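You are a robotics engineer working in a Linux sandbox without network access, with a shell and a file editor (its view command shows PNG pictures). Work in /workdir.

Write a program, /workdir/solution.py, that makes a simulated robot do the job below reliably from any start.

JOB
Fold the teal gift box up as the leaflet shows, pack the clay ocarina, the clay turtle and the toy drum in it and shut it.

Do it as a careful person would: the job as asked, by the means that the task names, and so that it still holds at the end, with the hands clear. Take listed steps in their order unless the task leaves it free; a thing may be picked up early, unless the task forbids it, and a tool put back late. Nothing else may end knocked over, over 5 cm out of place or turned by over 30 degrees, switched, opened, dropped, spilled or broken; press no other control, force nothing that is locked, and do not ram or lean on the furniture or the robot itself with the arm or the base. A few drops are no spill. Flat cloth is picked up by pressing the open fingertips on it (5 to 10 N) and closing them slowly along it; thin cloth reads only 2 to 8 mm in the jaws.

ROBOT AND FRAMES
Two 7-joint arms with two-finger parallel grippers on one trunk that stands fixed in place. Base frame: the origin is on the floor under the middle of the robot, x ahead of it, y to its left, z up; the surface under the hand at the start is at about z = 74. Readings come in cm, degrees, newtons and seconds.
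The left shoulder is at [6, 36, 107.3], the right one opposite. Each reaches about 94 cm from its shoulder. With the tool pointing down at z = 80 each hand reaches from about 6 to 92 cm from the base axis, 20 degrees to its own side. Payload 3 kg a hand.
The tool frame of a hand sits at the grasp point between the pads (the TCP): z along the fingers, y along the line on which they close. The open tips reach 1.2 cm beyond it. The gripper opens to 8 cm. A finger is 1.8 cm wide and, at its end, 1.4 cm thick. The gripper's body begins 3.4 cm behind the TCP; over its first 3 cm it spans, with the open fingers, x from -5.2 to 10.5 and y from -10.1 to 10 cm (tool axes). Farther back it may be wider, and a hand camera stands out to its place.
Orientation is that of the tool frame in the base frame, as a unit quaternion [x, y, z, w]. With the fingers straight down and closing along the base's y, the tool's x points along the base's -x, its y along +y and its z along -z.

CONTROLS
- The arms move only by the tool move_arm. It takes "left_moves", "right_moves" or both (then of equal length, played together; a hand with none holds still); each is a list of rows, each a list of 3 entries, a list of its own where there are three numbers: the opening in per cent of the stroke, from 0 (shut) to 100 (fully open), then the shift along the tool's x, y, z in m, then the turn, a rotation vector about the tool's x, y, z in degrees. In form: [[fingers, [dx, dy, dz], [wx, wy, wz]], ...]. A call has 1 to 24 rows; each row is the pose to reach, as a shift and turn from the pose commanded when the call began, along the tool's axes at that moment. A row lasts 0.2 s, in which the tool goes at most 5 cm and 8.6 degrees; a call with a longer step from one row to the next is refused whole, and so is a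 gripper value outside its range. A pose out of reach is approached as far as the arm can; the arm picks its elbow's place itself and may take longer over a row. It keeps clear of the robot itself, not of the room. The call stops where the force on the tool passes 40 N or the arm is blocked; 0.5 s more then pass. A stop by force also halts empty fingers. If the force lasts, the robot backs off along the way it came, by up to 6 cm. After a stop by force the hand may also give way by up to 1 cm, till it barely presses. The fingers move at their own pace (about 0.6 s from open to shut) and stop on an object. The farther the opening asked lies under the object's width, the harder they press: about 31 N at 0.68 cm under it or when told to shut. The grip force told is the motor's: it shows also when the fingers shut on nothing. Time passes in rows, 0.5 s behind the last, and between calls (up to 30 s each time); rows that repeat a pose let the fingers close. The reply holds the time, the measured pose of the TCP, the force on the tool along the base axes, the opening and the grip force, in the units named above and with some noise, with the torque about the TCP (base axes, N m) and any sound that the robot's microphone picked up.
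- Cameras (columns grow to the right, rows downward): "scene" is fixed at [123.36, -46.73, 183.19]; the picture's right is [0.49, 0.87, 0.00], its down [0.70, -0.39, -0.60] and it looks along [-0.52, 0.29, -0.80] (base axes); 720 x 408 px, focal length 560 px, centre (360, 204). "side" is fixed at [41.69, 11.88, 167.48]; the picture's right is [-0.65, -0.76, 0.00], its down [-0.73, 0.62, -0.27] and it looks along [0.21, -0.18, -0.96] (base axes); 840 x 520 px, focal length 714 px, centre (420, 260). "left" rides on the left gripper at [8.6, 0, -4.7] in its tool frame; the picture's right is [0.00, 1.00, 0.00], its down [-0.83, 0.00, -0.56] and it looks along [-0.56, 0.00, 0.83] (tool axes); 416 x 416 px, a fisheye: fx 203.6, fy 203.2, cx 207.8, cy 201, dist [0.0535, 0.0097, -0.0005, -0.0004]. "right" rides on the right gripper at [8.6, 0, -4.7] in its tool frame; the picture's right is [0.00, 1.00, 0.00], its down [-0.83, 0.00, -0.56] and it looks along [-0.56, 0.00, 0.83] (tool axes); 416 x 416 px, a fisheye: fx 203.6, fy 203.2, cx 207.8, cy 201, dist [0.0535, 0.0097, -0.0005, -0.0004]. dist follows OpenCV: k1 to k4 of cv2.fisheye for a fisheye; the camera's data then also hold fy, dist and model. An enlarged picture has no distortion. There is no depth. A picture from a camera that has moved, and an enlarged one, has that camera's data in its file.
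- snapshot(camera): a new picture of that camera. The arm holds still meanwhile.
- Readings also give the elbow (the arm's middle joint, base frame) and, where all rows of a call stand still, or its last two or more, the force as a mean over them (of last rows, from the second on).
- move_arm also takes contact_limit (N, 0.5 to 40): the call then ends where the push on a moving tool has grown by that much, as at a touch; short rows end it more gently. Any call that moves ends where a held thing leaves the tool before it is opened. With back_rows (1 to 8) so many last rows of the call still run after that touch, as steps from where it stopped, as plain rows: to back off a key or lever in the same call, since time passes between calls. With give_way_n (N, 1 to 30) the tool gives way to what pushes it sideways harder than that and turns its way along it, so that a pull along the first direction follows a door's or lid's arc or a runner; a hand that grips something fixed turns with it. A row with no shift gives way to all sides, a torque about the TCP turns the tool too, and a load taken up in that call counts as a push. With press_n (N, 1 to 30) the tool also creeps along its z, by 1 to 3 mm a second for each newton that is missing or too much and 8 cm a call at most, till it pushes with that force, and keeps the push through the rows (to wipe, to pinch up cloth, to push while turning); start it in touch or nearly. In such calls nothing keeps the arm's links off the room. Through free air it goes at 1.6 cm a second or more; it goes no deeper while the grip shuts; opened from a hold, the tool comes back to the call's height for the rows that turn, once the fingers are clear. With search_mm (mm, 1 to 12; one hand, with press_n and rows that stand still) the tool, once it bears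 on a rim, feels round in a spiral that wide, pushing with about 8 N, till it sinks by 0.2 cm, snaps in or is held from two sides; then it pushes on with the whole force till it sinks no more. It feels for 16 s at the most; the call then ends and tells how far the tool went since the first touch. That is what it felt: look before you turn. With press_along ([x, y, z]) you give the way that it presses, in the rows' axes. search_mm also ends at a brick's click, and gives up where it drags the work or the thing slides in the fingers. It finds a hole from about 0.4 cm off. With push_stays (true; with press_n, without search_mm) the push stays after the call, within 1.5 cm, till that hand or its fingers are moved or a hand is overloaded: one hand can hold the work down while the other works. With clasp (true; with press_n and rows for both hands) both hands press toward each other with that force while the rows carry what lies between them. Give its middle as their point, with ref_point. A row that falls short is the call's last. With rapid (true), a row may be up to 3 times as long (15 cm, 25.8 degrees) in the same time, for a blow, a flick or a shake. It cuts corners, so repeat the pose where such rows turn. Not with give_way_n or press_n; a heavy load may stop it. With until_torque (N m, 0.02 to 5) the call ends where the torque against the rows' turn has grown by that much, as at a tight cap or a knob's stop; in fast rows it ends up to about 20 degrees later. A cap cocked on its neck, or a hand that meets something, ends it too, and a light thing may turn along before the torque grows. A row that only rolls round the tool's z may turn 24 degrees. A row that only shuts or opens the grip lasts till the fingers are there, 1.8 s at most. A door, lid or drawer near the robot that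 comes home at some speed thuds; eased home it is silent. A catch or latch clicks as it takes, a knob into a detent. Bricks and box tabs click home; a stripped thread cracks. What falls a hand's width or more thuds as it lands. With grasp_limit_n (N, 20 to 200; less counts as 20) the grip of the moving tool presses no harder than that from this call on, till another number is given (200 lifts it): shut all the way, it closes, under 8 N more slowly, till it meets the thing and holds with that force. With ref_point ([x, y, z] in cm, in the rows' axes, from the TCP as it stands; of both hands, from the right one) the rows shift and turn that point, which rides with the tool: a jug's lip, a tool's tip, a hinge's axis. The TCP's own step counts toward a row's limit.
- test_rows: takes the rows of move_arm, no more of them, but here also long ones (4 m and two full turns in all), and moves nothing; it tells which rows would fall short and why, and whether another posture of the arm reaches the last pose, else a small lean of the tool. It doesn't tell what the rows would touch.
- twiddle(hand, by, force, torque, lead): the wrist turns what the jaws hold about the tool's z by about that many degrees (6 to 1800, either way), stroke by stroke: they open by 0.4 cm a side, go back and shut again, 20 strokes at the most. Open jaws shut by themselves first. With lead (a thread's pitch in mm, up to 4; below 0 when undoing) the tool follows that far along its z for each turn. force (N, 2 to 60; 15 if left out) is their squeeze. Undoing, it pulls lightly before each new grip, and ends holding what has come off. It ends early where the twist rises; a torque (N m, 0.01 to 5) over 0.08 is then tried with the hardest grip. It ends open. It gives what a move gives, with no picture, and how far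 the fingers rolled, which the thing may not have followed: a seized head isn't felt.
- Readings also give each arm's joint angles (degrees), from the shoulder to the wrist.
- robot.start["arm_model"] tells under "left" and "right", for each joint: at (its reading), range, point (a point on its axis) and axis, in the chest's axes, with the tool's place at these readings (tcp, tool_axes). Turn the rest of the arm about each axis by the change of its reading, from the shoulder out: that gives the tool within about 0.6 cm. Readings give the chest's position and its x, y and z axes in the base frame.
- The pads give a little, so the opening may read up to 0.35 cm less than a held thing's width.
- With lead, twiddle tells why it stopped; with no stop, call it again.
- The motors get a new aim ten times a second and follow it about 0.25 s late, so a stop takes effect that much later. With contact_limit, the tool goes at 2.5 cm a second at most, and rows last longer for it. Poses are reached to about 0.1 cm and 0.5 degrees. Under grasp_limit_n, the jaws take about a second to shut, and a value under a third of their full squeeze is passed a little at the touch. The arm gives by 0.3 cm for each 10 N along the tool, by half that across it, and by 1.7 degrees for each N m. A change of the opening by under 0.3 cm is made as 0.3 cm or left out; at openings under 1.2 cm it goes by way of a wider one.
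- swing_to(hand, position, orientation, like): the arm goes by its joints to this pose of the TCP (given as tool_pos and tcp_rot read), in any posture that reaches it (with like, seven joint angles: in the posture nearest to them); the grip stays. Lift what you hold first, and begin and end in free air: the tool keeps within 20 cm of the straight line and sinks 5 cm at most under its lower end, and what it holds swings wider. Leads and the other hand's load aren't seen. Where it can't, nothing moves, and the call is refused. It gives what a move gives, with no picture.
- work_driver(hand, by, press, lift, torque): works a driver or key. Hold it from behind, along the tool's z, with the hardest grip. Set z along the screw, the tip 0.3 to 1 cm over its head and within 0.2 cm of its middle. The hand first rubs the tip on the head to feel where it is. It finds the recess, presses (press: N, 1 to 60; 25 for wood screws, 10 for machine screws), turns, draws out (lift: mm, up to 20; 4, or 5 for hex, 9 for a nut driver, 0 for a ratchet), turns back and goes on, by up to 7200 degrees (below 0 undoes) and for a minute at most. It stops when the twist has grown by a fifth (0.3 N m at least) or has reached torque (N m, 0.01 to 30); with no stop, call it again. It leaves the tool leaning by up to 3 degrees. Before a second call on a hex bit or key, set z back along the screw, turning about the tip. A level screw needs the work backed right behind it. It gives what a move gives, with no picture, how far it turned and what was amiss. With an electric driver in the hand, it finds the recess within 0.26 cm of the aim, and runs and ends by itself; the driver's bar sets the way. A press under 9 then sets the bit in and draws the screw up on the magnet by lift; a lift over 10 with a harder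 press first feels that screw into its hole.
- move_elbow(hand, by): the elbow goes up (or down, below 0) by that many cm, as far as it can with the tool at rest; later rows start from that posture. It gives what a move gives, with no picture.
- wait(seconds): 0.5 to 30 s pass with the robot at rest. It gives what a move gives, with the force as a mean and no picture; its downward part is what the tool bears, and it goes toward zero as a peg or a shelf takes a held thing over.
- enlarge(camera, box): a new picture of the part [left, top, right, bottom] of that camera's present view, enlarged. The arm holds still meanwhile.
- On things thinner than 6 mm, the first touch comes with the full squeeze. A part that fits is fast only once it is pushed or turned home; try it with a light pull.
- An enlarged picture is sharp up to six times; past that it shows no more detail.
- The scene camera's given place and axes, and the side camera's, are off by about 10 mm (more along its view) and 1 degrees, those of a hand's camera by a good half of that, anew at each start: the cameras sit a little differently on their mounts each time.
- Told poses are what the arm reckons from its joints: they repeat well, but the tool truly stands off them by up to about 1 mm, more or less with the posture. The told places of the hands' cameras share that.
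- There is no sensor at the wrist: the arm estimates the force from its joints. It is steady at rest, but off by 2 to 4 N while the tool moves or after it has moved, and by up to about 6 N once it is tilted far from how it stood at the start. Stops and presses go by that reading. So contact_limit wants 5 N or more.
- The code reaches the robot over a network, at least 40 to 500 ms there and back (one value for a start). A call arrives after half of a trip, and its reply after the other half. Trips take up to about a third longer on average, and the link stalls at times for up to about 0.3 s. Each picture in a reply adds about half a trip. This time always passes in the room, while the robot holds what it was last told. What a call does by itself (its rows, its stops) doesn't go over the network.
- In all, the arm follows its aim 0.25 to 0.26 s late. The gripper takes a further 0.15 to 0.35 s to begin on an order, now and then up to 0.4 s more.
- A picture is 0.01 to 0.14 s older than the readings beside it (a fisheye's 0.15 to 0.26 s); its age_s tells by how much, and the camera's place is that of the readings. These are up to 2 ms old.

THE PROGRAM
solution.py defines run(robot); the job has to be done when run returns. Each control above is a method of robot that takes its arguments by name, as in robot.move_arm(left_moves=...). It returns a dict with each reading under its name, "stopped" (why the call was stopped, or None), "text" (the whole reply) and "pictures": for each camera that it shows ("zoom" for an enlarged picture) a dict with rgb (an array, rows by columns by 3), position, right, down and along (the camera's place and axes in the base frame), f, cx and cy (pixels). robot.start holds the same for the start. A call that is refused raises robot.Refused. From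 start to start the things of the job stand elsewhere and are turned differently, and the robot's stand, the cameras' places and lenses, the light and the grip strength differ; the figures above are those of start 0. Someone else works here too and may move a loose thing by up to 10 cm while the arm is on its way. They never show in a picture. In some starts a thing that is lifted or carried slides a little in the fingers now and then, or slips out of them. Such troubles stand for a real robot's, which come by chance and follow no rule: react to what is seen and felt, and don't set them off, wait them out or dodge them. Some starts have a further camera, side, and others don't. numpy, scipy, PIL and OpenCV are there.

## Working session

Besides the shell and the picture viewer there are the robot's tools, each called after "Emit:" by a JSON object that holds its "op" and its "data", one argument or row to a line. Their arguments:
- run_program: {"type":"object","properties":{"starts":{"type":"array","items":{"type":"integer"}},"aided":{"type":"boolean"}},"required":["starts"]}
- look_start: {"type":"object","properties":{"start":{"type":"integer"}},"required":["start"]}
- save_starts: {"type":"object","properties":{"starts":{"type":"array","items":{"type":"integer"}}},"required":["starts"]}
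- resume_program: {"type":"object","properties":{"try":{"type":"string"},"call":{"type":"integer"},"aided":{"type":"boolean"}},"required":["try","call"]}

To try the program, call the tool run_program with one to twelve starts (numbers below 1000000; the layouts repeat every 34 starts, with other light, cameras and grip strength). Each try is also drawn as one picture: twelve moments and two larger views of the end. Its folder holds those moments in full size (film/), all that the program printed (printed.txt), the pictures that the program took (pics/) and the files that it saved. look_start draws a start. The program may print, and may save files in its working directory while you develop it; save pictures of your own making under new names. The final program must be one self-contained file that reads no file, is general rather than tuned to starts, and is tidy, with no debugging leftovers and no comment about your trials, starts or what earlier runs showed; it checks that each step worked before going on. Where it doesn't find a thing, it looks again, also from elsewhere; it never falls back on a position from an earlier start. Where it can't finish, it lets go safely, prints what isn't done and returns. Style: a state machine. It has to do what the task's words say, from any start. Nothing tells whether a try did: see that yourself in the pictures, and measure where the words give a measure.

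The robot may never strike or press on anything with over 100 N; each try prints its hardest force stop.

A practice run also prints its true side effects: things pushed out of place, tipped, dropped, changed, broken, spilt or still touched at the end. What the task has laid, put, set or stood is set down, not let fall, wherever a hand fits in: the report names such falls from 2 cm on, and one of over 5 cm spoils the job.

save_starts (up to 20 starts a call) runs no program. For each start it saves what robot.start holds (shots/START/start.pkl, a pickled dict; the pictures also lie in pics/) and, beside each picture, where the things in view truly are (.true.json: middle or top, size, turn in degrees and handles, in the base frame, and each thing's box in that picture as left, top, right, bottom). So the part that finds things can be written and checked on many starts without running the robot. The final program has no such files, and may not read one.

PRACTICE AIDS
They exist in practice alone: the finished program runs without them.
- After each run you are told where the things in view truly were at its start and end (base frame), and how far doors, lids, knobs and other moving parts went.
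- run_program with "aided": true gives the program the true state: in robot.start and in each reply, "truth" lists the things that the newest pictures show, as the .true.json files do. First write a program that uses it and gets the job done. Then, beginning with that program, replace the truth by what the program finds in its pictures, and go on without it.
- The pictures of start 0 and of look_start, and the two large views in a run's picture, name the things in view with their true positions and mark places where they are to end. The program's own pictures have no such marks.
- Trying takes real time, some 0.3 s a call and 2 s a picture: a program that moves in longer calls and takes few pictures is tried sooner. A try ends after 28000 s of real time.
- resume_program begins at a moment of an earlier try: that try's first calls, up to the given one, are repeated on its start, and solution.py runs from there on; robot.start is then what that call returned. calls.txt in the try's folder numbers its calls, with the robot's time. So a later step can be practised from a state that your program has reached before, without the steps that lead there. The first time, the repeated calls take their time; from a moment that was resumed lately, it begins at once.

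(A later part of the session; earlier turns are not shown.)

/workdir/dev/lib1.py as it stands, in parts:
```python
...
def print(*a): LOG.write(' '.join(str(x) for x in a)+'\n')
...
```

View /workdir/v/b.png

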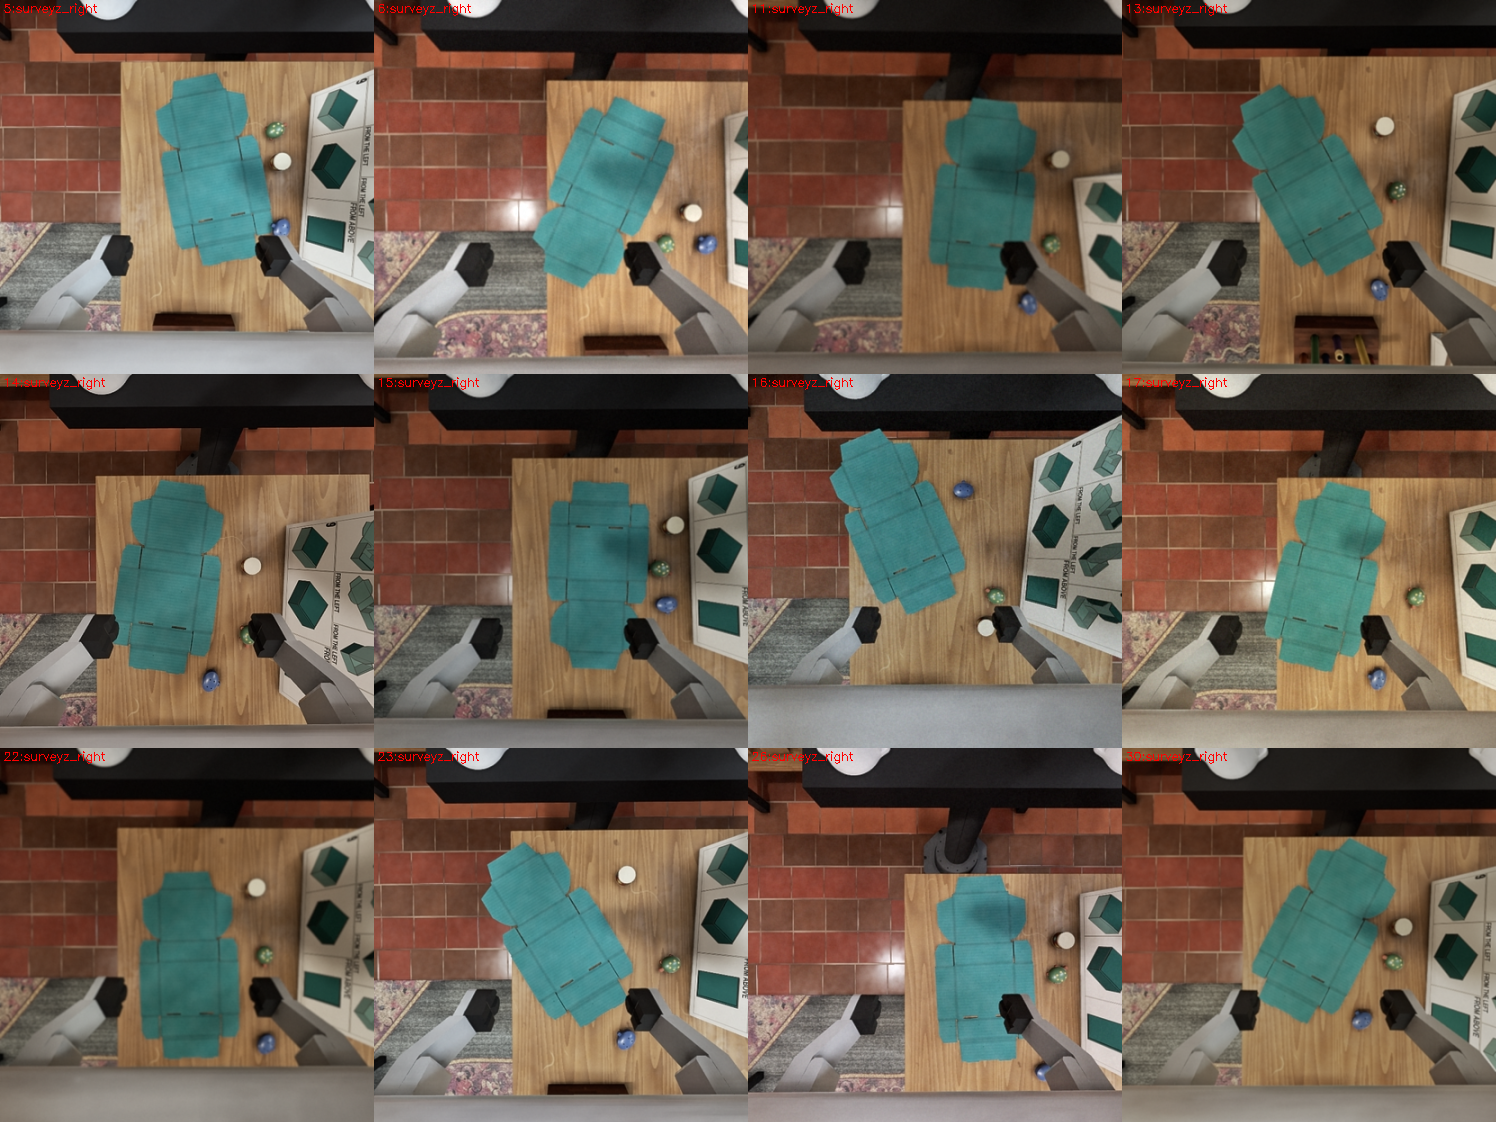

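```bash
cd /workdir && for r in 014 016; do echo == $r; cut -c1-175 runs/${r}_start2/log.txt | head -48; done
```

```text
== 014
slid t10 L(19.93 -3.61 19.95|-2 -1 0|0.0) R(0.00 0.82 2.74|0 0 -0|8.0) box 55.9 -3.9 74.1 91.0 0 
held 0.40 t17 L(3.47 0.01 0.36|3 6 18|2.0) R(-14.72 0.05 2.05|0 -0 1|0.0) box 56.0 -3.9 74.1 91.0 0 
edge t20 L(3.47 0.00 0.36|3 6 18|2.0) R(-14.14 0.03 0.03|-1 -1 0|0.0) box 56.0 -4.0 74.1 91.0 0 
push t20 L(3.47 0.00 0.36|3 5 18|2.0) R(-14.11 0.03 0.02|-5 1 1|0.0) box 56.0 -4.0 74.1 91.0 0 
a15 t22 L(3.48 0.00 0.35|3 5 18|2.0) R(-14.00 0.01 1.15|-4 -1 -3|0.0) box 56.0 -3.9 74.1 91.0 0 ls=13
a30 t24 L(3.49 -0.01 0.35|3 5 18|2.0) R(-13.50 0.06 2.25|-7 -0 -1|0.0) box 56.0 -3.9 74.1 91.0 0 ls=28
a54 t26 L(3.51 -0.03 0.35|3 5 18|2.0) R(-12.10 -0.02 3.68|-9 -0 4|0.0) box 56.0 -3.9 74.1 91.0 0 ls=51
let go t29 L(3.50 0.06 5.43|-1 -1 -1|2.0) R(-16.09 -0.08 7.86|1 -0 2|0.0) box 56.0 -3.9 74.2 91.0 0 ls=21
held 0.44 t37 L(14.74 0.06 2.09|-0 -0 1|0.0) R(-3.50 -0.04 0.40|-3 7 20|2.0) box 56.0 -3.9 74.1 91.0 0 ls=21
edge t40 L(14.06 0.14 0.15|0 0 -0|0.0) R(-3.50 -0.05 0.41|-3 4 17|2.0) box 56.0 -3.9 74.1 91.0 0 ls=21
push t41 L(14.02 0.04 0.09|5 4 4|0.0) R(-3.52 -0.08 0.41|-2 2 16|2.0) box 56.1 -3.9 74.1 91.0 0 ls=21
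a15 t42 L(13.87 -0.04 1.09|4 0 -3|0.0) R(-3.53 -0.10 0.38|-3 3 18|2.0) box 56.1 -3.9 74.1 91.0 0 ls=21 rs=12
a30 t44 L(13.44 -0.00 2.14|7 -0 -2|0.0) R(-3.54 -0.10 0.38|-3 3 19|2.0) box 56.1 -3.9 74.1 91.0 0 ls=21 rs=26
a54 t46 L(12.04 -0.06 3.63|9 1 4|0.0) R(-3.57 -0.12 0.37|-3 2 18|2.0) box 56.1 -3.9 74.1 91.0 0 ls=21 rs=50
let go t48 L(16.03 -0.11 7.84|-2 -1 -0|0.0) R(-3.55 0.04 5.56|1 -1 -2|2.0) box 56.1 -3.9 74.2 91.0 0 ls=21 rs=20
c60 t54 L(10.82 -0.12 3.28|4 -2 2|0.0) R(-10.85 -0.12 3.36|-6 -1 3|0.0) box 56.1 -3.9 74.1 91.0 0 ls=63 rs=62
c90 t56 L(8.93 -0.08 3.23|3 -1 1|0.0) R(-8.79 -0.10 3.33|-6 -0 1|0.0) box 56.0 -3.9 75.2 91.0 4 ls=80 rs=88
c130 t59 L(6.97 -0.08 2.49|3 -2 4|0.0) R(-6.99 -0.07 2.37|-7 -1 1|0.0) box 55.9 -2.7 74.1 91.0 0 ls=102 rbe=-6 rfe=-6 rs=139
back t63 L(10.62 -0.04 3.17|-1 -1 -0|0.0) R(-10.68 -0.03 3.29|1 -1 1|0.0) box 56.0 -3.0 74.2 92.0 0 ls=53 rbe=-1 rfe=-1 rs=75
  SHORT left 0.93
c150 t68 L(6.45 -0.17 2.36|10 4 21|0.0) R(-6.33 -0.10 1.70|-3 -1 5|0.0) box 56.1 -2.9 74.1 91.0 0 ls=130 rbe=-12 rfe=-12 rs=144
back t71 L(10.60 -0.03 3.22|-1 -0 -0|0.0) R(-10.70 -0.05 3.25|2 -0 -0|0.0) box 56.1 -3.4 74.2 91.0 0 ls=66 rbe=-5 rfe=-5 rlw=1 rs=81
  SHORT left 0.97
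  SHORT right 0.74
c160 t76 L(6.33 -0.04 1.98|12 6 22|0.0) R(-6.26 -0.09 1.76|-10 3 16|0.0) box 56.1 -3.5 74.1 91.0 0 lbe=-4 lfe=-4 ls=139 rbe=-14 rfe=-14 rs=144
back t80 L(10.64 -0.05 3.18|-1 -0 -1|0.0) R(-10.66 -0.06 3.26|3 0 0|0.0) box 56.0 -3.5 74.2 91.0 0 lbe=-1 lfe=-1 ls=74 rbe=-6 rfe=-6 rlw=1 rs=83
  SHORT left 1.25
  SHORT right 1.18
c170 t84 L(6.25 -0.06 1.81|19 10 29|0.0) R(-6.25 -0.08 1.74|-16 8 25|0.0) box 56.1 -3.6 74.1 91.0 0 lbe=-8 lfe=-8 ls=142 rbe=-17 rfe=-17 rlw=1 rs=146
back t88 L(10.69 -0.01 3.19|-2 1 0|0.0) R(-10.69 -0.06 3.30|1 -0 2|0.0) box 56.0 -3.6 74.2 91.0 0 lbe=-1 lfe=-1 ls=80 rbe=-8 rfe=-8 rlw=1 rs=85
STOP stopped in row 12 (left hand): the force on the tool passed its limit at 42 N (the readings are from after the stop); the commanded pose is now the measured one
c178 t93 L(6.28 -0.29 1.93|3 -3 5|0.9) R(-6.37 -0.26 1.97|-3 1 6|0.0) box 56.1 -3.8 74.1 91.0 0 lbe=-7 lfe=-7 ls=139 rbe=-17 rfe=-17 rs=143
STOP stopped in row 3 (left hand): the force on the tool passed its limit at 44 N (the readings are from after the stop); the commanded pose is now the measured one
back t94 L(6.21 -0.34 1.86|3 2 6|0.0) R(-6.29 -0.46 1.94|-5 1 7|0.0) box 56.3 -3.8 74.1 91.0 0 lbe=-8 lfe=-8 ls=140 rbe=-19 rfe=-19 rlw=1 rs=144
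end t96 L(14.45 0.02 11.59|-3 -1 -0|0.0) R(-14.46 0.02 11.60|0 0 -1|0.0) box 56.3 -3.8 74.2 91.0 0 ls=82 rbe=-7 rfe=-7 rlw=1 rs=86
== 016
gripped t103 L(8.03 0.03 2.78|-1 1 -0|0.3) R(-14.00 -0.02 12.01|-1 -1 0|0.0) box 56.3 -3.7 74.2 91.0 0 ls=81 rbe=-7 rfe=-7 rlw=1 rs=82
rolled t105 L(8.56 0.03 2.65|-3 0 2|0.3) R(-13.98 -0.02 12.01|-0 -1 0|0.0) box 56.3 -3.8 74.2 91.0 0 ls=81 rbe=-7 rfe=-7 rlw=1 rs=70
w1 t108 L(8.58 0.01 2.65|-1 1 3|0.3) R(-8.03 6.68 2.63|-0 0 -0|6.5) box 56.3 -3.8 74.2 91.0 0 ls=81 rbe=-7 rfe=-7 rs=70
w2 t110 L(8.60 0.01 2.65|-1 1 3|0.3) R(-6.87 6.66 2.62|-1 -1 0|6.8) box 56.2 -3.7 74.2 90.0 0 lbe=30 ls=84 rbe=-7 rfe=-7 rs=70
w3 t111 L(8.58 0.00 2.65|-2 -1 2|0.3) R(-5.87 6.11 2.63|-1 0 -0|6.8) box 56.3 -3.8 74.2 90.0 0 lbe=59 ls=81 rbe=-7 rfe=-7 rs=70
w4 t112 L(8.57 -0.01 2.64|-3 -0 2|0.3) R(-5.41 4.51 2.60|-1 2 2|6.8) box 56.3 -3.8 74.2 91.0 0 lbe=82 ls=81 rbe=-7 rfe=-7 rs=70
w5 t114 L(8.57 -0.02 2.64|-3 1 3|0.3) R(-5.12 1.89 2.62|1 2 0|6.5) box 56.4 -3.8 74.2 91.0 0 lbe=123 ls=81 rbe=-7 rfe=-7 rs=70
w6 t115 L(8.57 -0.01 2.64|-2 0 3|0.3) R(-5.58 0.44 2.68|1 1 1|6.5) box 56.4 -3.8 74.2 91.0 0 lbe=148 ls=77 rbe=-7 rfe=-7 rs=70
w7 t116 L(8.57 -0.00 2.64|-2 1 2|0.3) R(-6.01 -0.47 2.65|1 -0 -1|6.5) box 56.3 -3.8 74.2 91.0 0 lbe=163 ls=73 rbe=-7 rfe=-7 rlw=1 rs=70
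back t118 L(8.58 0.02 2.64|-2 0 2|0.3) R(-5.83 6.07 2.65|-0 -1 1|6.9) box 56.3 -3.8 74.2 91.0 0 lbe=83 ls=73 rbe=-7 rfe=-7 rs=70
up t119 L(8.57 0.03 2.65|-2 1 1|0.3) R(-5.89 6.10 7.60|-0 -0 -2|6.9) box 56.3 -3.8 74.2 91.0 0 lbe=83 ls=73 rbe=-7 rfe=-7 rs=70
w1 t123 L(8.56 0.01 2.64|-2 1 2|0.3) R(-7.96 -6.62 2.56|-1 -0 1|6.5) box 56.3 -3.8 74.2 91.0 0 lbe=83 lfe=3 ls=80 rbe=-7 rfe=-7 rlw=1 rs=70
w2 t124 L(8.59 0.01 2.64|-1 0 1|0.3) R(-6.87 -6.47 2.58|-1 -2 0|6.8) box 56.3 -3.8 74.2 91.0 0 lbe=83 lfe=33 ls=84 rbe=-7 rfe=-7 rlw=1 rs=70
w3 t126 L(8.58 0.02 2.64|-2 2 2|0.3) R(-5.75 -5.94 2.61|-0 -0 1|6.8) box 56.3 -3.8 74.2 91.0 0 lbe=83 lfe=61 ls=81 rbe=-7 rfe=-7 rlw=1 rs=70
w4 t127 L(8.57 0.03 2.64|-2 1 2|0.3) R(-5.40 -4.26 2.59|0 -1 -0|6.8) box 56.2 -3.8 74.2 90.0 0 lbe=83 lfe=84 ls=81 rbe=-7 rfe=-7 rlw=1 rs=70
w5 t128 L(8.57 0.04 2.64|-2 1 2|0.3) R(-5.14 -1.74 2.62|1 -2 1|6.5) box 56.2 -3.8 74.2 90.0 0 lbe=83 lfe=122 ls=81 rbe=-7 rfe=-7 rlw=1 rs=70
w6 t129 L(8.55 0.04 2.64|-2 1 1|0.3) R(-5.60 -0.30 2.64|1 -1 0|6.5) box 56.2 -3.8 74.2 90.0 0 lbe=83 lfe=148 ls=77 rbe=-7 rfe=-7 rlw=1 rs=70
w7 t130 L(8.54 0.03 2.64|-2 2 3|0.3) R(-6.03 0.62 2.63|1 -2 0|6.5) box 56.2 -3.8 74.2 90.0 0 lbe=83 lfe=162 ls=73 rbe=-7 rfe=-7 rs=70
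back t133 L(8.55 0.02 2.63|-3 1 2|0.3) R(-5.81 -5.88 2.58|0 -0 0|6.9) box 56.3 -3.8 74.2 90.0 0 lbe=83 lfe=85 ls=73 rbe=-7 rfe=-7 rlw=1 rs=70
up t134 L(8.56 0.01 2.63|-2 1 1|0.3) R(-5.80 -5.92 7.62|-0 0 -1|6.9) box 56.3 -3.8 74.2 90.0 0 lbe=83 lfe=85 ls=73 rbe=-7 rfe=-7 rlw=1 rs=70
released t139 L(8.06 0.08 10.76|-0 0 -1|4.0) R(-15.98 0.01 11.99|-0 0 1|0.0) box 56.3 -3.8 74.2 91.0 0 lbe=83 lfe=85 ls=73 rbe=-7 rfe=-7 rlw=1 rs=82
gripped t149 L(13.98 0.01 12.10|-1 -1 -1|0.0) R(-8.06 0.11 2.77|0 -1 2|0.3) box 56.3 -3.8 74.2 91.0 0 lbe=83 lfe=84 ls=82 rbe=-7 rfe=-7 rs=82
rolled t150 L(13.99 0.01 12.11|-1 -1 -1|0.0) R(-8.56 0.06 2.66|1 1 4|0.3) box 56.3 -3.8 74.1 91.0 0 lbe=83 lfe=84 ls=70 rbe=-7 rfe=-7 rs=82
w1 t154 L(8.03 6.70 2.66|-2 -1 -0|6.5) R(-8.58 0.04 2.65|2 -0 4|0.3) box 56.4 -3.8 74.2 91.0 0 lbe=83 lfe=84 ls=70 rbe=-3 rfe=-7 rlw=1 rs=82
w2 t155 L(6.84 6.59 2.68|-0 0 -2|6.8) R(-8.60 0.03 2.65|0 1 5|0.3) box 56.3 -3.8 74.2 91.0 0 lbe=83 lfe=84 ls=70 rbe=30 rfe=-7 rlw=1 rs=84
w3 t156 L(5.85 6.05 2.71|-1 -1 0|6.8) R(-8.58 0.02 2.65|1 0 4|0.3) box 56.4 -3.8 74.2 91.0 0 lbe=83 lfe=84 ls=70 rbe=58 rfe=-7 rlw=1 rs=82
w4 t158 L(5.38 4.42 2.65|-2 -0 -1|6.8) R(-8.58 0.02 2.65|1 0 4|0.3) box 56.4 -3.8 74.2 91.0 0 lbe=83 lfe=84 ls=70 rbe=82 rfe=-7 rlw=1 rs=82
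w5 t159 L(5.17 1.86 2.69|-2 1 -1|6.5) R(-8.58 0.00 2.65|1 -0 4|0.3) box 56.4 -3.8 74.2 91.0 0 lbe=83 lfe=84 ls=70 rbe=122 rfe=-7 rlw=1 rs=82
w6 t160 L(5.59 0.43 2.66|-2 -0 -1|6.5) R(-8.58 0.00 2.65|1 -0 4|0.3) box 56.4 -3.8 74.2 91.0 0 lbe=83 lfe=84 ls=70 rbe=149 rfe=-7 rlw=1 rs=80
w7 t161 L(5.98 -0.60 2.66|-2 0 1|6.5) R(-8.58 0.00 2.65|1 -2 4|0.3) box 56.4 -3.8 74.1 91.0 0 lbe=83 lfe=84 ls=70 rbe=164 rfe=-7 rs=77
back t163 L(5.85 6.03 2.69|-1 1 -1|6.8) R(-8.58 0.02 2.65|1 -1 4|0.3) box 56.4 -3.8 74.1 91.0 0 lbe=83 lfe=84 ls=70 rbe=83 rfe=-7 rlw=1 rs=75
up t164 L(5.91 6.09 7.73|-1 1 -1|6.8) R(-8.58 0.05 2.65|0 -1 6|0.3) box 56.4 -3.8 74.1 91.0 0 lbe=83 lfe=84 ls=70 rbe=83 rfe=-7 rlw=1 rs=75
w1 t168 L(7.97 -6.61 2.68|-1 -0 -0|6.5) R(-8.58 0.06 2.64|0 1 5|0.3) box 56.3 -3.8 74.2 91.0 0 lbe=83 lfe=84 ls=70 rbe=83 rfe=-2 rs=82
w2 t170 L(6.78 -6.53 2.71|-1 -0 -1|6.8) R(-8.59 0.05 2.64|0 1 5|0.3) box 56.4 -3.8 74.2 91.0 0 lbe=83 lfe=84 ls=70 rbe=83 rfe=33 rs=85
w3 t171 L(5.79 -5.99 2.73|-1 -1 0|6.8) R(-8.59 0.05 2.64|1 1 5|0.3) box 56.4 -3.8 74.2 91.0 0 lbe=83 lfe=84 ls=70 rbe=83 rfe=62 rs=81
w4 t172 L(5.36 -4.35 2.71|-1 -1 -1|6.8) R(-8.59 0.07 2.64|0 0 5|0.3) box 56.3 -3.8 74.2 91.0 0 lbe=83 lfe=84 ls=70 rbe=83 rfe=84 rs=82
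w5 t174 L(5.12 -1.82 2.66|-1 -2 -1|6.5) R(-8.58 0.08 2.64|-2 4 12|0.3) box 56.3 -3.8 74.2 91.0 0 lbe=83 lfe=84 ls=70 rbe=83 rfe=123 rs=81
w6 t175 L(5.58 -0.29 2.74|-1 -1 -0|6.5) R(-8.57 0.07 2.64|1 1 4|0.3) box 56.2 -3.8 74.2 91.0 0 lbe=83 lfe=84 ls=70 rbe=83 rfe=150 rs=79
w7 t176 L(5.95 0.55 2.70|-2 -0 1|6.5) R(-8.55 0.06 2.64|2 0 4|0.3) box 56.3 -3.8 74.2 91.0 0 lbe=83 lfe=84 ls=70 rbe=83 rfe=162 rlw=1 rs=75
back t179 L(5.78 -5.96 2.73|-2 -0 -1|6.9) R(-8.55 0.06 2.63|1 1 4|0.3) box 56.3 -3.8 74.2 91.0 0 lbe=83 lfe=84 ls=70 rbe=83 rfe=85 rs=75
up t180 L(5.82 -5.97 7.69|-2 -1 -1|6.9) R(-8.55 0.05 2.64|2 -0 3|0.3) box 56.3 -3.8 74.2 91.0 0 lbe=83 lfe=84 ls=70 rbe=83 rfe=85 rs=75
released t185 L(15.96 -0.00 12.04|-2 -0 -1|0.0) R(-8.04 0.02 10.68|0 0 0|4.0) box 56.3 -3.8 74.2 91.0 0 lbe=83 lfe=84 ls=82 rbe=83 rfe=85 rs=75
```

```bash
cd /workdir && python3 - <<'EOF'
import json,glob
for s in range(34):
    T={}
    for f in glob.glob(f'shots/{s}/pics/*.true.json'):
        d=json.load(open(f)); d=d if isinstance(d,list) else d.get('things',d)
        for t in d: T[t['name']]=t
    b=T['teal gift box']; g=lambda n:('%.0f,%.0f'%tuple(T[n]['centre'][:2]) if n in T else '?')
    l=T.get('leaflet')
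    print(s,'box %.0f,%.0f,%.0f'%(*b['centre'][:2],b['yaw']),'oc',g('clay ocarina'),'tu',g('clay turtle'),'dr',g('toy drum'),'foot',l and round(l['centre'][1]-9.6))
print([ (k,v.get('now'),v.get('centre'),v.get('size')) for k,v in T.items()])
EOF
```

```text
0 box 58,-15,-91 oc 73,9 tu 60,7 dr 53,8 foot 14
1 box 67,-14,68 oc 76,3 tu 64,8 dr 52,10 foot 15
2 box 60,-4,91 oc 64,14 tu 66,22 dr 44,14 foot 28
3 box 56,1,71 oc 69,21 tu 56,24 dr 45,24 foot 30
4 box 68,-18,110 oc 82,6 tu 66,3 dr 52,2 foot 11
5 box 57,-8,101 oc 66,8 tu 41,7 dr 49,7 foot 14
6 box 52,-2,-114 oc 70,22 tu 70,12 dr 62,18 foot 28
7 box 65,-2,94 oc 76,15 tu 62,17 dr 46,13 foot 28
8 box 62,-11,80 oc 73,10 tu 58,14 dr 44,12 foot 20
9 box 51,-11,108 oc 72,4 tu 53,6 dr 41,9 foot 16
10 box 70,-16,73 oc 78,4 tu 65,6 dr 58,6 foot 14
11 box 63,-3,84 oc 85,8 tu 70,14 dr 49,16 foot 23
12 box 67,-10,112 oc 76,12 tu 39,10 dr 55,8 foot 20
13 box 59,-14,119 oc 81,2 tu 57,6 dr 42,2 foot 19
14 box 65,-20,82 oc 85,-9 tu 74,0 dr 57,1 foot 9
15 box 53,-6,-92 oc 66,11 tu 57,10 dr 46,13 foot 18
16 box 51,-23,113 oc 37,-8 tu 64,0 dr 72,-2 foot 9
17 box 65,-11,76 oc 85,3 tu 65,12 dr 82,12 foot 23
18 box 64,-0,85 oc 71,16 tu 79,15 dr 49,18 foot 25
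19 box 61,-16,65 oc 75,2 tu 56,8 dr 49,8 foot 13
20 box 68,-8,81 oc 89,12 tu 67,12 dr 52,13 foot 20
21 box 60,-3,96 oc 77,12 tu 67,15 dr 46,12 foot 24
22 box 70,-14,92 oc 84,5 tu 62,5 dr 44,2 foot 14
23 box 60,-14,121 oc 81,1 tu 63,12 dr 41,1 foot 18
24 box 56,-0,-121 oc 59,21 tu 67,21 dr 50,23 foot 30
25 box 47,-8,-80 oc 81,6 tu 67,13 dr 42,10 foot 23
26 box 69,-2,93 oc 90,13 tu 65,17 dr 56,18 foot 23
27 box 56,-21,-93 oc 74,-1 tu 61,3 dr 51,5 foot 10
28 box 51,-6,100 oc 70,10 tu 58,12 dr 43,11 foot 21
29 box 67,-13,76 oc 82,4 tu 70,12 dr 58,10 foot 18
30 box 58,-14,62 oc 75,-3 tu 61,5 dr 52,8 foot 15
31 box 63,-20,65 oc 61,0 tu 80,7 dr 71,6 foot 15
32 box 62,-12,68 oc 54,13 tu 73,5 dr 61,13 foot 19
33 box 62,-11,101 oc 84,9 tu 70,8 dr 62,7 foot 14
[('teal gift box', None, [61.6, -11.3, 74.1], [15.3, 14.3, 0.3]), ('clay ocarina', None, [84.2, 8.9, 75.1], [5.1, 4.5, 2.2]), ('teal gift box inside', None, None, [12.6, 10.6]), ('clay turtle', None, [69.8, 7.9, 75.1], [5.6, 4.0, 2.2]), ('toy drum', None, [61.7, 6.6, 75.1], [4.2, 4.2, 2.2]), ('teal gift box left back ear', 0.0, [54.1, -23.2, 74.1], None), ('teal gift box left side', -0.0, [63.6, -21.4, 74.1], None), ('leaflet', None, [68.6, 23.1, 87.3], [42.0, 19.3, 26.5]), ('teal gift box back wall', -0.0, [52.1, -13.2, 74.1], None), ('teal gift box left lid wing', 0.0, [44.5, -24.0, 74.1], None), ('teal gift box left front ear', -0.0, [73.1, -19.5, 74.1], None), ('teal gift box lid', 0.0, [43.0, -14.9, 74.1], None), ('teal gift box front wall', -0.0, [71.2, -9.5, 74.1], None), ('teal gift box right back ear', 0.0, [50.2, -3.2, 74.1], None), ('teal gift box right side', -0.0, [59.7, -1.3, 74.1], None), ('teal gift box wall top', -0.0, [74.0, -8.9, 74.1], None)]
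```

```bash
cd /workdir && for r in 020 021; do echo == $r; cut -c1-200 runs/${r}_start2/log.txt | sed -E 's/ (lbe|rbe|rlw|llw)=-?[0-9]+//g; s/box //' | grep -v '^\[' | head -24; done; echo; cut -c1-230 runs/034_start2/log.txt | sed -E 's/ (lfe|rfe|iw)=-?[0-9]+//g; s/box //' | tail -22
```

```text
== 020
held t193 L(2.42 16.45 0.58|1 4 22|5.0) R(0.07 -19.84 2.07|-0 -1 2|0.0) 56.3 -3.8 74.2 91.0 0 lfe=84
edge t196 L(2.41 16.45 0.58|1 4 22|5.0) R(0.04 -19.19 0.09|-1 -1 0|0.0) 56.3 -3.8 74.2 91.0 0 lfe=84
push t197 L(2.41 16.45 0.58|1 4 22|5.0) R(0.03 -19.18 0.02|1 -4 0|0.0) 56.3 -3.8 74.2 91.0 0 lfe=84
a36 t200 L(2.39 16.46 0.58|1 5 23|5.0) R(-0.11 -18.38 3.06|-1 -8 1|0.0) 56.3 -3.9 74.2 91.0 0 fw=5 iw=12 lfe=84 wt=13
a66 t202 L(2.39 16.46 0.58|1 4 22|5.0) R(0.04 -15.75 3.67|1 -3 2|0.0) 56.3 -3.9 74.2 91.0 0 fw=2 iw=28 lfe=84 rfe=85 wt=37
a99 t205 L(2.38 16.46 0.58|0 4 22|5.0) R(0.07 -13.50 3.71|-1 -4 3|0.0) 56.3 -3.9 74.2 91.0 0 iw=28 lfe=84 rfe=85 wt=68
free t207 L(2.38 16.46 0.57|1 4 22|5.0) R(-0.04 -18.19 8.91|1 -1 1|0.0) 56.3 -3.9 74.2 91.0 0 fw=1 iw=13 rfe=85 wt=32
straddle t209 L(2.38 16.45 0.58|0 6 22|5.0) R(0.07 -13.84 2.36|1 0 1|8.0) 56.3 -3.9 74.2 91.0 0 fw=1 iw=13 lfe=84 rfe=85 wt=32
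closing t214 L(2.38 16.45 0.58|0 6 22|5.0) R(0.08 -13.09 2.36|1 -2 1|1.0) 56.3 -3.9 74.2 91.0 0 fw=4 iw=20 lfe=84 rfe=85 wt=52
grip 29 t215 L(2.35 16.39 0.55|0 4 21|5.0) R(0.14 -12.72 2.33|0 2 1|0.3) 56.4 -3.9 74.2 91.0 0 fw=3 iw=28 lfe=84 rfe=85 wt=58
c15 t217 L(2.33 16.39 0.55|-0 4 21|5.0) R(0.09 -12.36 3.74|2 -3 -0|0.3) 56.4 -4.0 74.5 91.0 3 bw=2 fw=9 iw=25 lfe=84 rfe=85 wt=59
c30 t218 L(2.33 16.39 0.55|-0 4 21|5.0) R(0.06 -11.73 5.08|1 -7 0|0.3) 56.3 -4.0 74.7 91.0 4 bw=4 fw=19 iw=18 lfe=84 rfe=85 wt=60
c60 t221 L(2.33 16.39 0.55|-0 4 21|5.0) R(0.06 -9.49 6.84|3 -5 -1|0.3) 56.4 -4.0 74.3 91.0 1 bw=1 fw=58 iw=10 lfe=84 rfe=85 wt=34
c87 t224 L(2.33 16.39 0.55|-0 4 21|5.0) R(0.08 -7.22 7.42|1 -5 0|0.3) 56.4 -4.0 74.3 91.0 1 bw=1 fw=83 iw=4 lfe=88 rfe=88 rs=75 wt=18
released t227 L(2.32 16.39 0.55|-0 4 22|5.0) R(0.15 -11.28 13.00|-0 -1 0|8.0) 56.4 -4.0 74.2 91.0 0 fw=40 iw=12 rfe=85 wt=31
up t229 L(2.43 16.45 8.65|-2 -2 1|5.0) R(0.10 -18.27 12.94|0 1 1|5.5) 56.3 -3.9 74.2 91.0 0 fw=40 iw=12 rfe=85 wt=31
== 021
held 29 t233 L(7.85 4.05 3.41|-1 -1 3|0.3) R(0.20 -18.34 12.94|0 1 0|5.5) 56.2 -3.8 74.2 91.0 0 fw=39 iw=12 lfe=84 ls=81 rfe=85 rs=88 wt=31
-11.0 7.6 t236 L(7.77 4.00 3.41|-2 -1 1|0.3) R(-2.95 -14.59 7.60|-0 -3 2|4.6) 56.2 -3.9 74.2 91.0 0 fw=41 iw=15 lfe=84 ls=81 rfe=85 rs=88 wt=39
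-9.0 8.0 t238 L(7.76 4.00 3.41|-3 -1 1|0.3) R(-3.01 -12.64 8.05|0 -2 1|4.6) 56.2 -3.9 74.2 90.0 0 fw=54 iw=16 lfe=84 ls=81 rfe=86 rs=88 wt=42
-6.0 7.9 t240 L(7.77 4.01 3.42|-2 -0 1|0.3) R(-2.94 -9.66 7.94|2 -4 0|4.6) 56.2 -3.9 74.2 90.0 0 fw=73 iw=18 lfe=86 ls=81 rfe=88 rs=88 wt=47
-3.5 7.0 t242 L(7.76 4.02 3.42|-3 0 1|0.3) R(-2.95 -7.12 7.06|1 -2 3|4.6) 56.2 -3.9 74.2 90.0 0 fw=90 iw=19 lfe=99 ls=81 rfe=90 rs=88 wt=50
-3.0 5.8 t243 L(7.78 4.07 3.39|-2 1 1|0.3) R(-2.96 -6.66 5.94|1 -4 5|4.5) 56.1 -4.0 74.2 90.0 0 fw=91 iw=26 lfe=101 ls=84 rfe=90 rs=88 wt=61
-3.0 4.5 t244 L(7.74 4.06 3.39|-4 1 1|0.3) R(-2.98 -6.60 4.82|2 -1 8|4.6) 56.1 -3.9 74.1 90.0 0 fw=90 iw=31 lfe=94 ls=88 rfe=90 rs=89 wt=82
-3.2 3.2 t246 L(7.78 3.93 3.40|-3 -1 0|0.3) R(-2.96 -6.65 3.28|1 1 5|4.6) 56.4 -3.7 74.2 91.0 0 fw=90 iw=40 lfe=92 ls=90 rfe=90 rs=90 wt=95
-3.6 2.1 t247 L(7.78 3.96 3.40|-3 -1 0|0.3) R(-2.96 -7.09 2.21|1 2 4|4.6) 56.4 -3.7 74.2 91.0 0 fw=90 iw=55 lfe=91 ls=90 rfe=90 rs=90 wt=96
o3.6 g1 t248 L(7.78 3.94 3.40|-2 -2 1|0.3) R(-2.92 -6.75 2.07|2 2 2|3.7) 56.4 -3.7 74.2 92.0 0 fw=90 iw=57 lfe=91 ls=90 rfe=90 rs=90 wt=96
o2.8 g1 t249 L(7.76 3.94 3.40|-2 -2 1|0.3) R(-2.95 -6.68 2.00|2 2 2|2.8) 56.5 -3.7 74.2 92.0 1 fw=89 iw=63 lfe=90 ls=90 rfe=90 rs=90 wt=96
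o2.0 g4 t251 L(7.75 3.90 3.41|-3 -4 0|0.3) R(-2.94 -6.64 2.02|1 3 0|2.2) 56.6 -3.7 74.3 92.0 1 fw=89 iw=68 lfe=90 ls=90 rfe=90 rs=90 wt=93
o1.6 g11 t252 L(7.73 3.94 3.42|-2 -3 1|0.3) R(-3.00 -6.71 2.01|2 2 0|1.9) 56.5 -3.8 74.2 92.0 1 fw=89 iw=78 lfe=90 ls=89 rfe=90 rs=89 wt=86
o1.2 g14 t254 L(7.79 3.94 3.44|-2 -1 3|0.3) R(-3.01 -6.83 2.11|0 1 -0|1.6) 56.5 -3.7 74.3 92.0 1 bw=1 fw=89 iw=90 lfe=90 ls=88 rfe=90 rs=88 wt=78
o0.8 g6 t256 L(7.89 4.00 3.39|2 -0 5|0.3) R(-2.99 -6.89 2.07|-2 -1 -0|0.9) 56.3 -3.7 74.2 91.0 1 fw=90 iw=105 lfe=90 ls=88 rfe=90 rs=89 wt=75
o0.0 g29 t257 L(7.86 4.01 3.39|1 0 3|0.3) R(-3.02 -6.89 2.07|-1 -1 -1|0.9) 56.3 -3.7 74.2 91.0 1 fw=90 iw=105 lfe=90 ls=89 rfe=90 rs=89 wt=75
open t258 L(7.83 4.00 3.39|-1 -2 2|0.3) R(-2.97 -6.85 2.08|0 -1 -1|3.0) 56.3 -3.8 74.2 91.0 0 fw=90 iw=102 lfe=90 ls=89 rfe=90 rs=89 wt=77
free t263 L(8.13 4.06 12.34|-2 0 1|4.0) R(-2.99 -6.91 11.04|2 -0 0|3.0) 56.2 -3.8 74.2 91.0 0 fw=90 iw=102 lfe=90 ls=89 rfe=90 rs=89 wt=77
end t267 L(18.01 8.00 14.02|-3 -0 -0|0.0) R(-17.99 -4.07 14.00|2 -1 -0|0.0) 56.2 -3.8 74.2 91.0 0 fw=90 iw=102 lfe=90 ls=89 rfe=90 rs=89 wt=77

22.6 5.5 50.5
top 5.42 t468 L(20.01 14.05 14.00|-2 -0 1|0.0) R(-10.51 -6.97 5.32|-2 1 14|8.0) 56.8 -3.6 74.3 91.0 1 bw=22 fw=89 lbe=82 ls=89 l=6 rbe=83 rlw=97 rs=89 wt=88
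behind t471 L(3.03 26.66 11.29|-2 -0 0|2.0) R(-10.50 -6.98 5.30|-2 1 15|8.0) 56.8 -3.6 74.3 91.0 1 fw=89 lbe=82 llw=97 ls=89 l=6 lf=50 rlw=97 rs=89 wt=88
[28.6 10.5 58.5 12.   2. ][] t472 L(3.04 23.88 13.91|-1 2 0|2.0) R(-10.50 -6.98 5.30|-2 1 15|8.0) 56.8 -3.6 74.3 91.0 1 fw=89 lbe=82 llw=97 ls=89 l=14 lf=56 rlw=97 rs=89 wt=88
[48. 16. 60. 15.  3.][] t476 L(3.00 17.27 18.16|-1 0 -1|3.1) R(-10.49 -6.98 5.30|-2 1 15|8.0) 56.8 -3.6 74.2 91.0 1 bw=48 fw=89 lbe=86 llw=97 ls=89 l=17 lf=58 rlw=97 wt=88
[70.  22.  62.  15.   3.6][] t479 L(3.11 8.40 19.10|-1 1 1|3.7) R(-10.48 -6.99 5.30|-2 1 15|8.0) 56.8 -3.6 74.2 91.0 1 fw=89 lbe=88 llw=97 ls=89 l=24 lf=63 rbe=88 rlw=97 wt=88
[88.  30.  61.  10.   3.6][] t482 L(3.03 0.68 16.87|-2 -1 2|3.7) R(-10.48 -6.95 5.30|-2 2 15|8.0) 56.8 -3.6 74.2 91.0 0 fw=89 lbe=90 llw=97 ls=89 l=28 lf=66 rlw=97 rs=89 wt=88
holder off t484 L(3.04 0.67 16.88|-2 -0 1|3.7) R(-18.72 -8.86 8.30|0 0 0|8.0) 56.8 -3.6 74.2 91.0 0 bw=90 llw=97 ls=89 l=28 lf=65 rbe=90 rlw=97 rs=89 wt=88
[ 89.   54.   57.  -16.    3.6][] t487 L(3.13 -3.77 13.22|-1 1 1|3.7) R(-18.82 -8.83 8.27|-1 -0 1|8.0) 56.5 -3.7 74.1 91.0 0 fw=89 llw=97 ls=89 l=50 lf=66 rbe=90 rlw=97 rs=89 wt=88
backstop t497 L(3.11 -3.78 13.24|-1 -1 0|3.7) R(-0.01 7.98 4.12|1 2 -2|8.0) 56.8 -3.7 74.1 91.0 0 bw=90 lbe=90 llw=97 ls=89 l=48 lf=74 rbe=90 rlw=97 rs=89 wt=88
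[89.  56.  70.   1.2  0.7][] t498 L(3.01 -3.91 12.41|-1 -1 2|3.4) R(-0.06 7.96 4.13|1 1 -3|8.0) 56.9 -3.8 74.1 91.0 0 bw=90 fw=89 lbe=90 llw=97 l=52 lf=82 rbe=90 rlw=97 rs=89 wt=88
[89.  58.  85.   1.8  0.4][] t500 L(3.10 -3.85 11.52|-1 -1 1|3.4) R(-0.06 7.99 4.13|1 2 -3|8.0) 56.9 -3.7 74.1 92.0 0 bw=90 fw=89 lbe=90 llw=97 l=55 lf=89 rbe=90 rlw=97 rs=89 wt=88
[ 89.   60.  107.    2.4   0.2][] t502 L(3.08 -3.53 10.69|-1 -3 2|3.2) R(-0.07 8.02 4.15|1 3 -3|8.0) 56.9 -3.8 74.1 91.0 0 bw=89 fw=89 lbe=90 llw=97 l=59 lf=106 rbe=90 rlw=97 rs=89 wt=88
[ 89.   68.  107.    2.6   0. ][] t503 L(3.06 -4.07 9.13|-1 -4 2|3.2) R(-0.06 8.02 4.15|1 3 -2|8.0) 56.9 -3.8 74.1 92.0 0 bw=89 fw=89 lbe=90 l=68 lf=105 rbe=90 rlw=97 rs=89 wt=88
[ 89.   78.  107.    2.6   0. ][] t505 L(3.14 -4.51 7.19|1 -1 5|3.1) R(-0.06 7.96 4.16|1 2 -2|8.0) 56.9 -3.7 74.1 92.0 0 bw=90 fw=89 lbe=90 l=76 lf=108 rbe=90 rlw=97 rs=89 wt=88
[ 89.  79. -25.   5.][] t507 L(3.05 -5.46 6.87|1 3 7|5.0) R(-0.09 7.92 4.14|1 -1 -2|8.0) 57.5 -3.8 75.8 92.0 13 bw=87 fw=89 lbe=89 l=84 lf=95 rbe=89 rlw=97 rs=89 wt=88
backstop off t510 L(3.03 -5.50 6.83|1 2 6|5.0) R(-20.02 13.97 14.09|2 -2 -2|8.0) 57.5 -3.8 75.8 92.0 13 bw=87 fw=89 llw=97 l=85 lf=92 rbe=89 rlw=97 rs=89 wt=88
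[88.  86.  -5.   5.5][] t512 L(3.07 -6.07 6.28|-2 1 -0|5.5) R(-20.05 13.95 14.07|2 -2 -2|8.0) 57.9 -3.7 74.1 91.0 0 fw=89 llw=96 ls=89 l=90 lf=89 rbe=89 rlw=97 rs=89 wt=88
[88.  91.   0.   5.5][] t513 L(3.09 -6.10 5.66|-1 -0 2|5.5) R(-20.03 13.95 14.07|2 -1 -2|8.0) 57.9 -3.8 74.1 91.0 0 fw=89 llw=96 ls=89 l=92 lf=88 rbe=90 rlw=97 rs=89 wt=88
press[] t514 L(3.09 -6.15 5.04|0 1 5|5.5) R(-20.03 13.95 14.08|2 -1 -2|8.0) 57.9 -3.8 74.1 91.0 0 fw=89 llw=96 ls=90 l=95 lf=85 rbe=90 rlw=97 rs=90 wt=88
off t519 L(21.93 0.04 19.84|-2 -1 -0|0.0) R(-20.05 13.92 14.05|2 -1 -1|8.0) 57.9 -3.8 74.2 91.0 0 bw=88 lbe=90 llw=96 ls=90 l=95 rbe=90 rlw=97 rs=90 wt=88
end t519 L(21.93 0.04 19.84|-2 -1 -0|0.0) R(-20.05 13.92 14.05|2 -1 -1|8.0) 57.9 -3.8 74.2 91.0 0 bw=88 lbe=90 llw=96 ls=90 l=95 rbe=90 rlw=97 rs=90 wt=88
```

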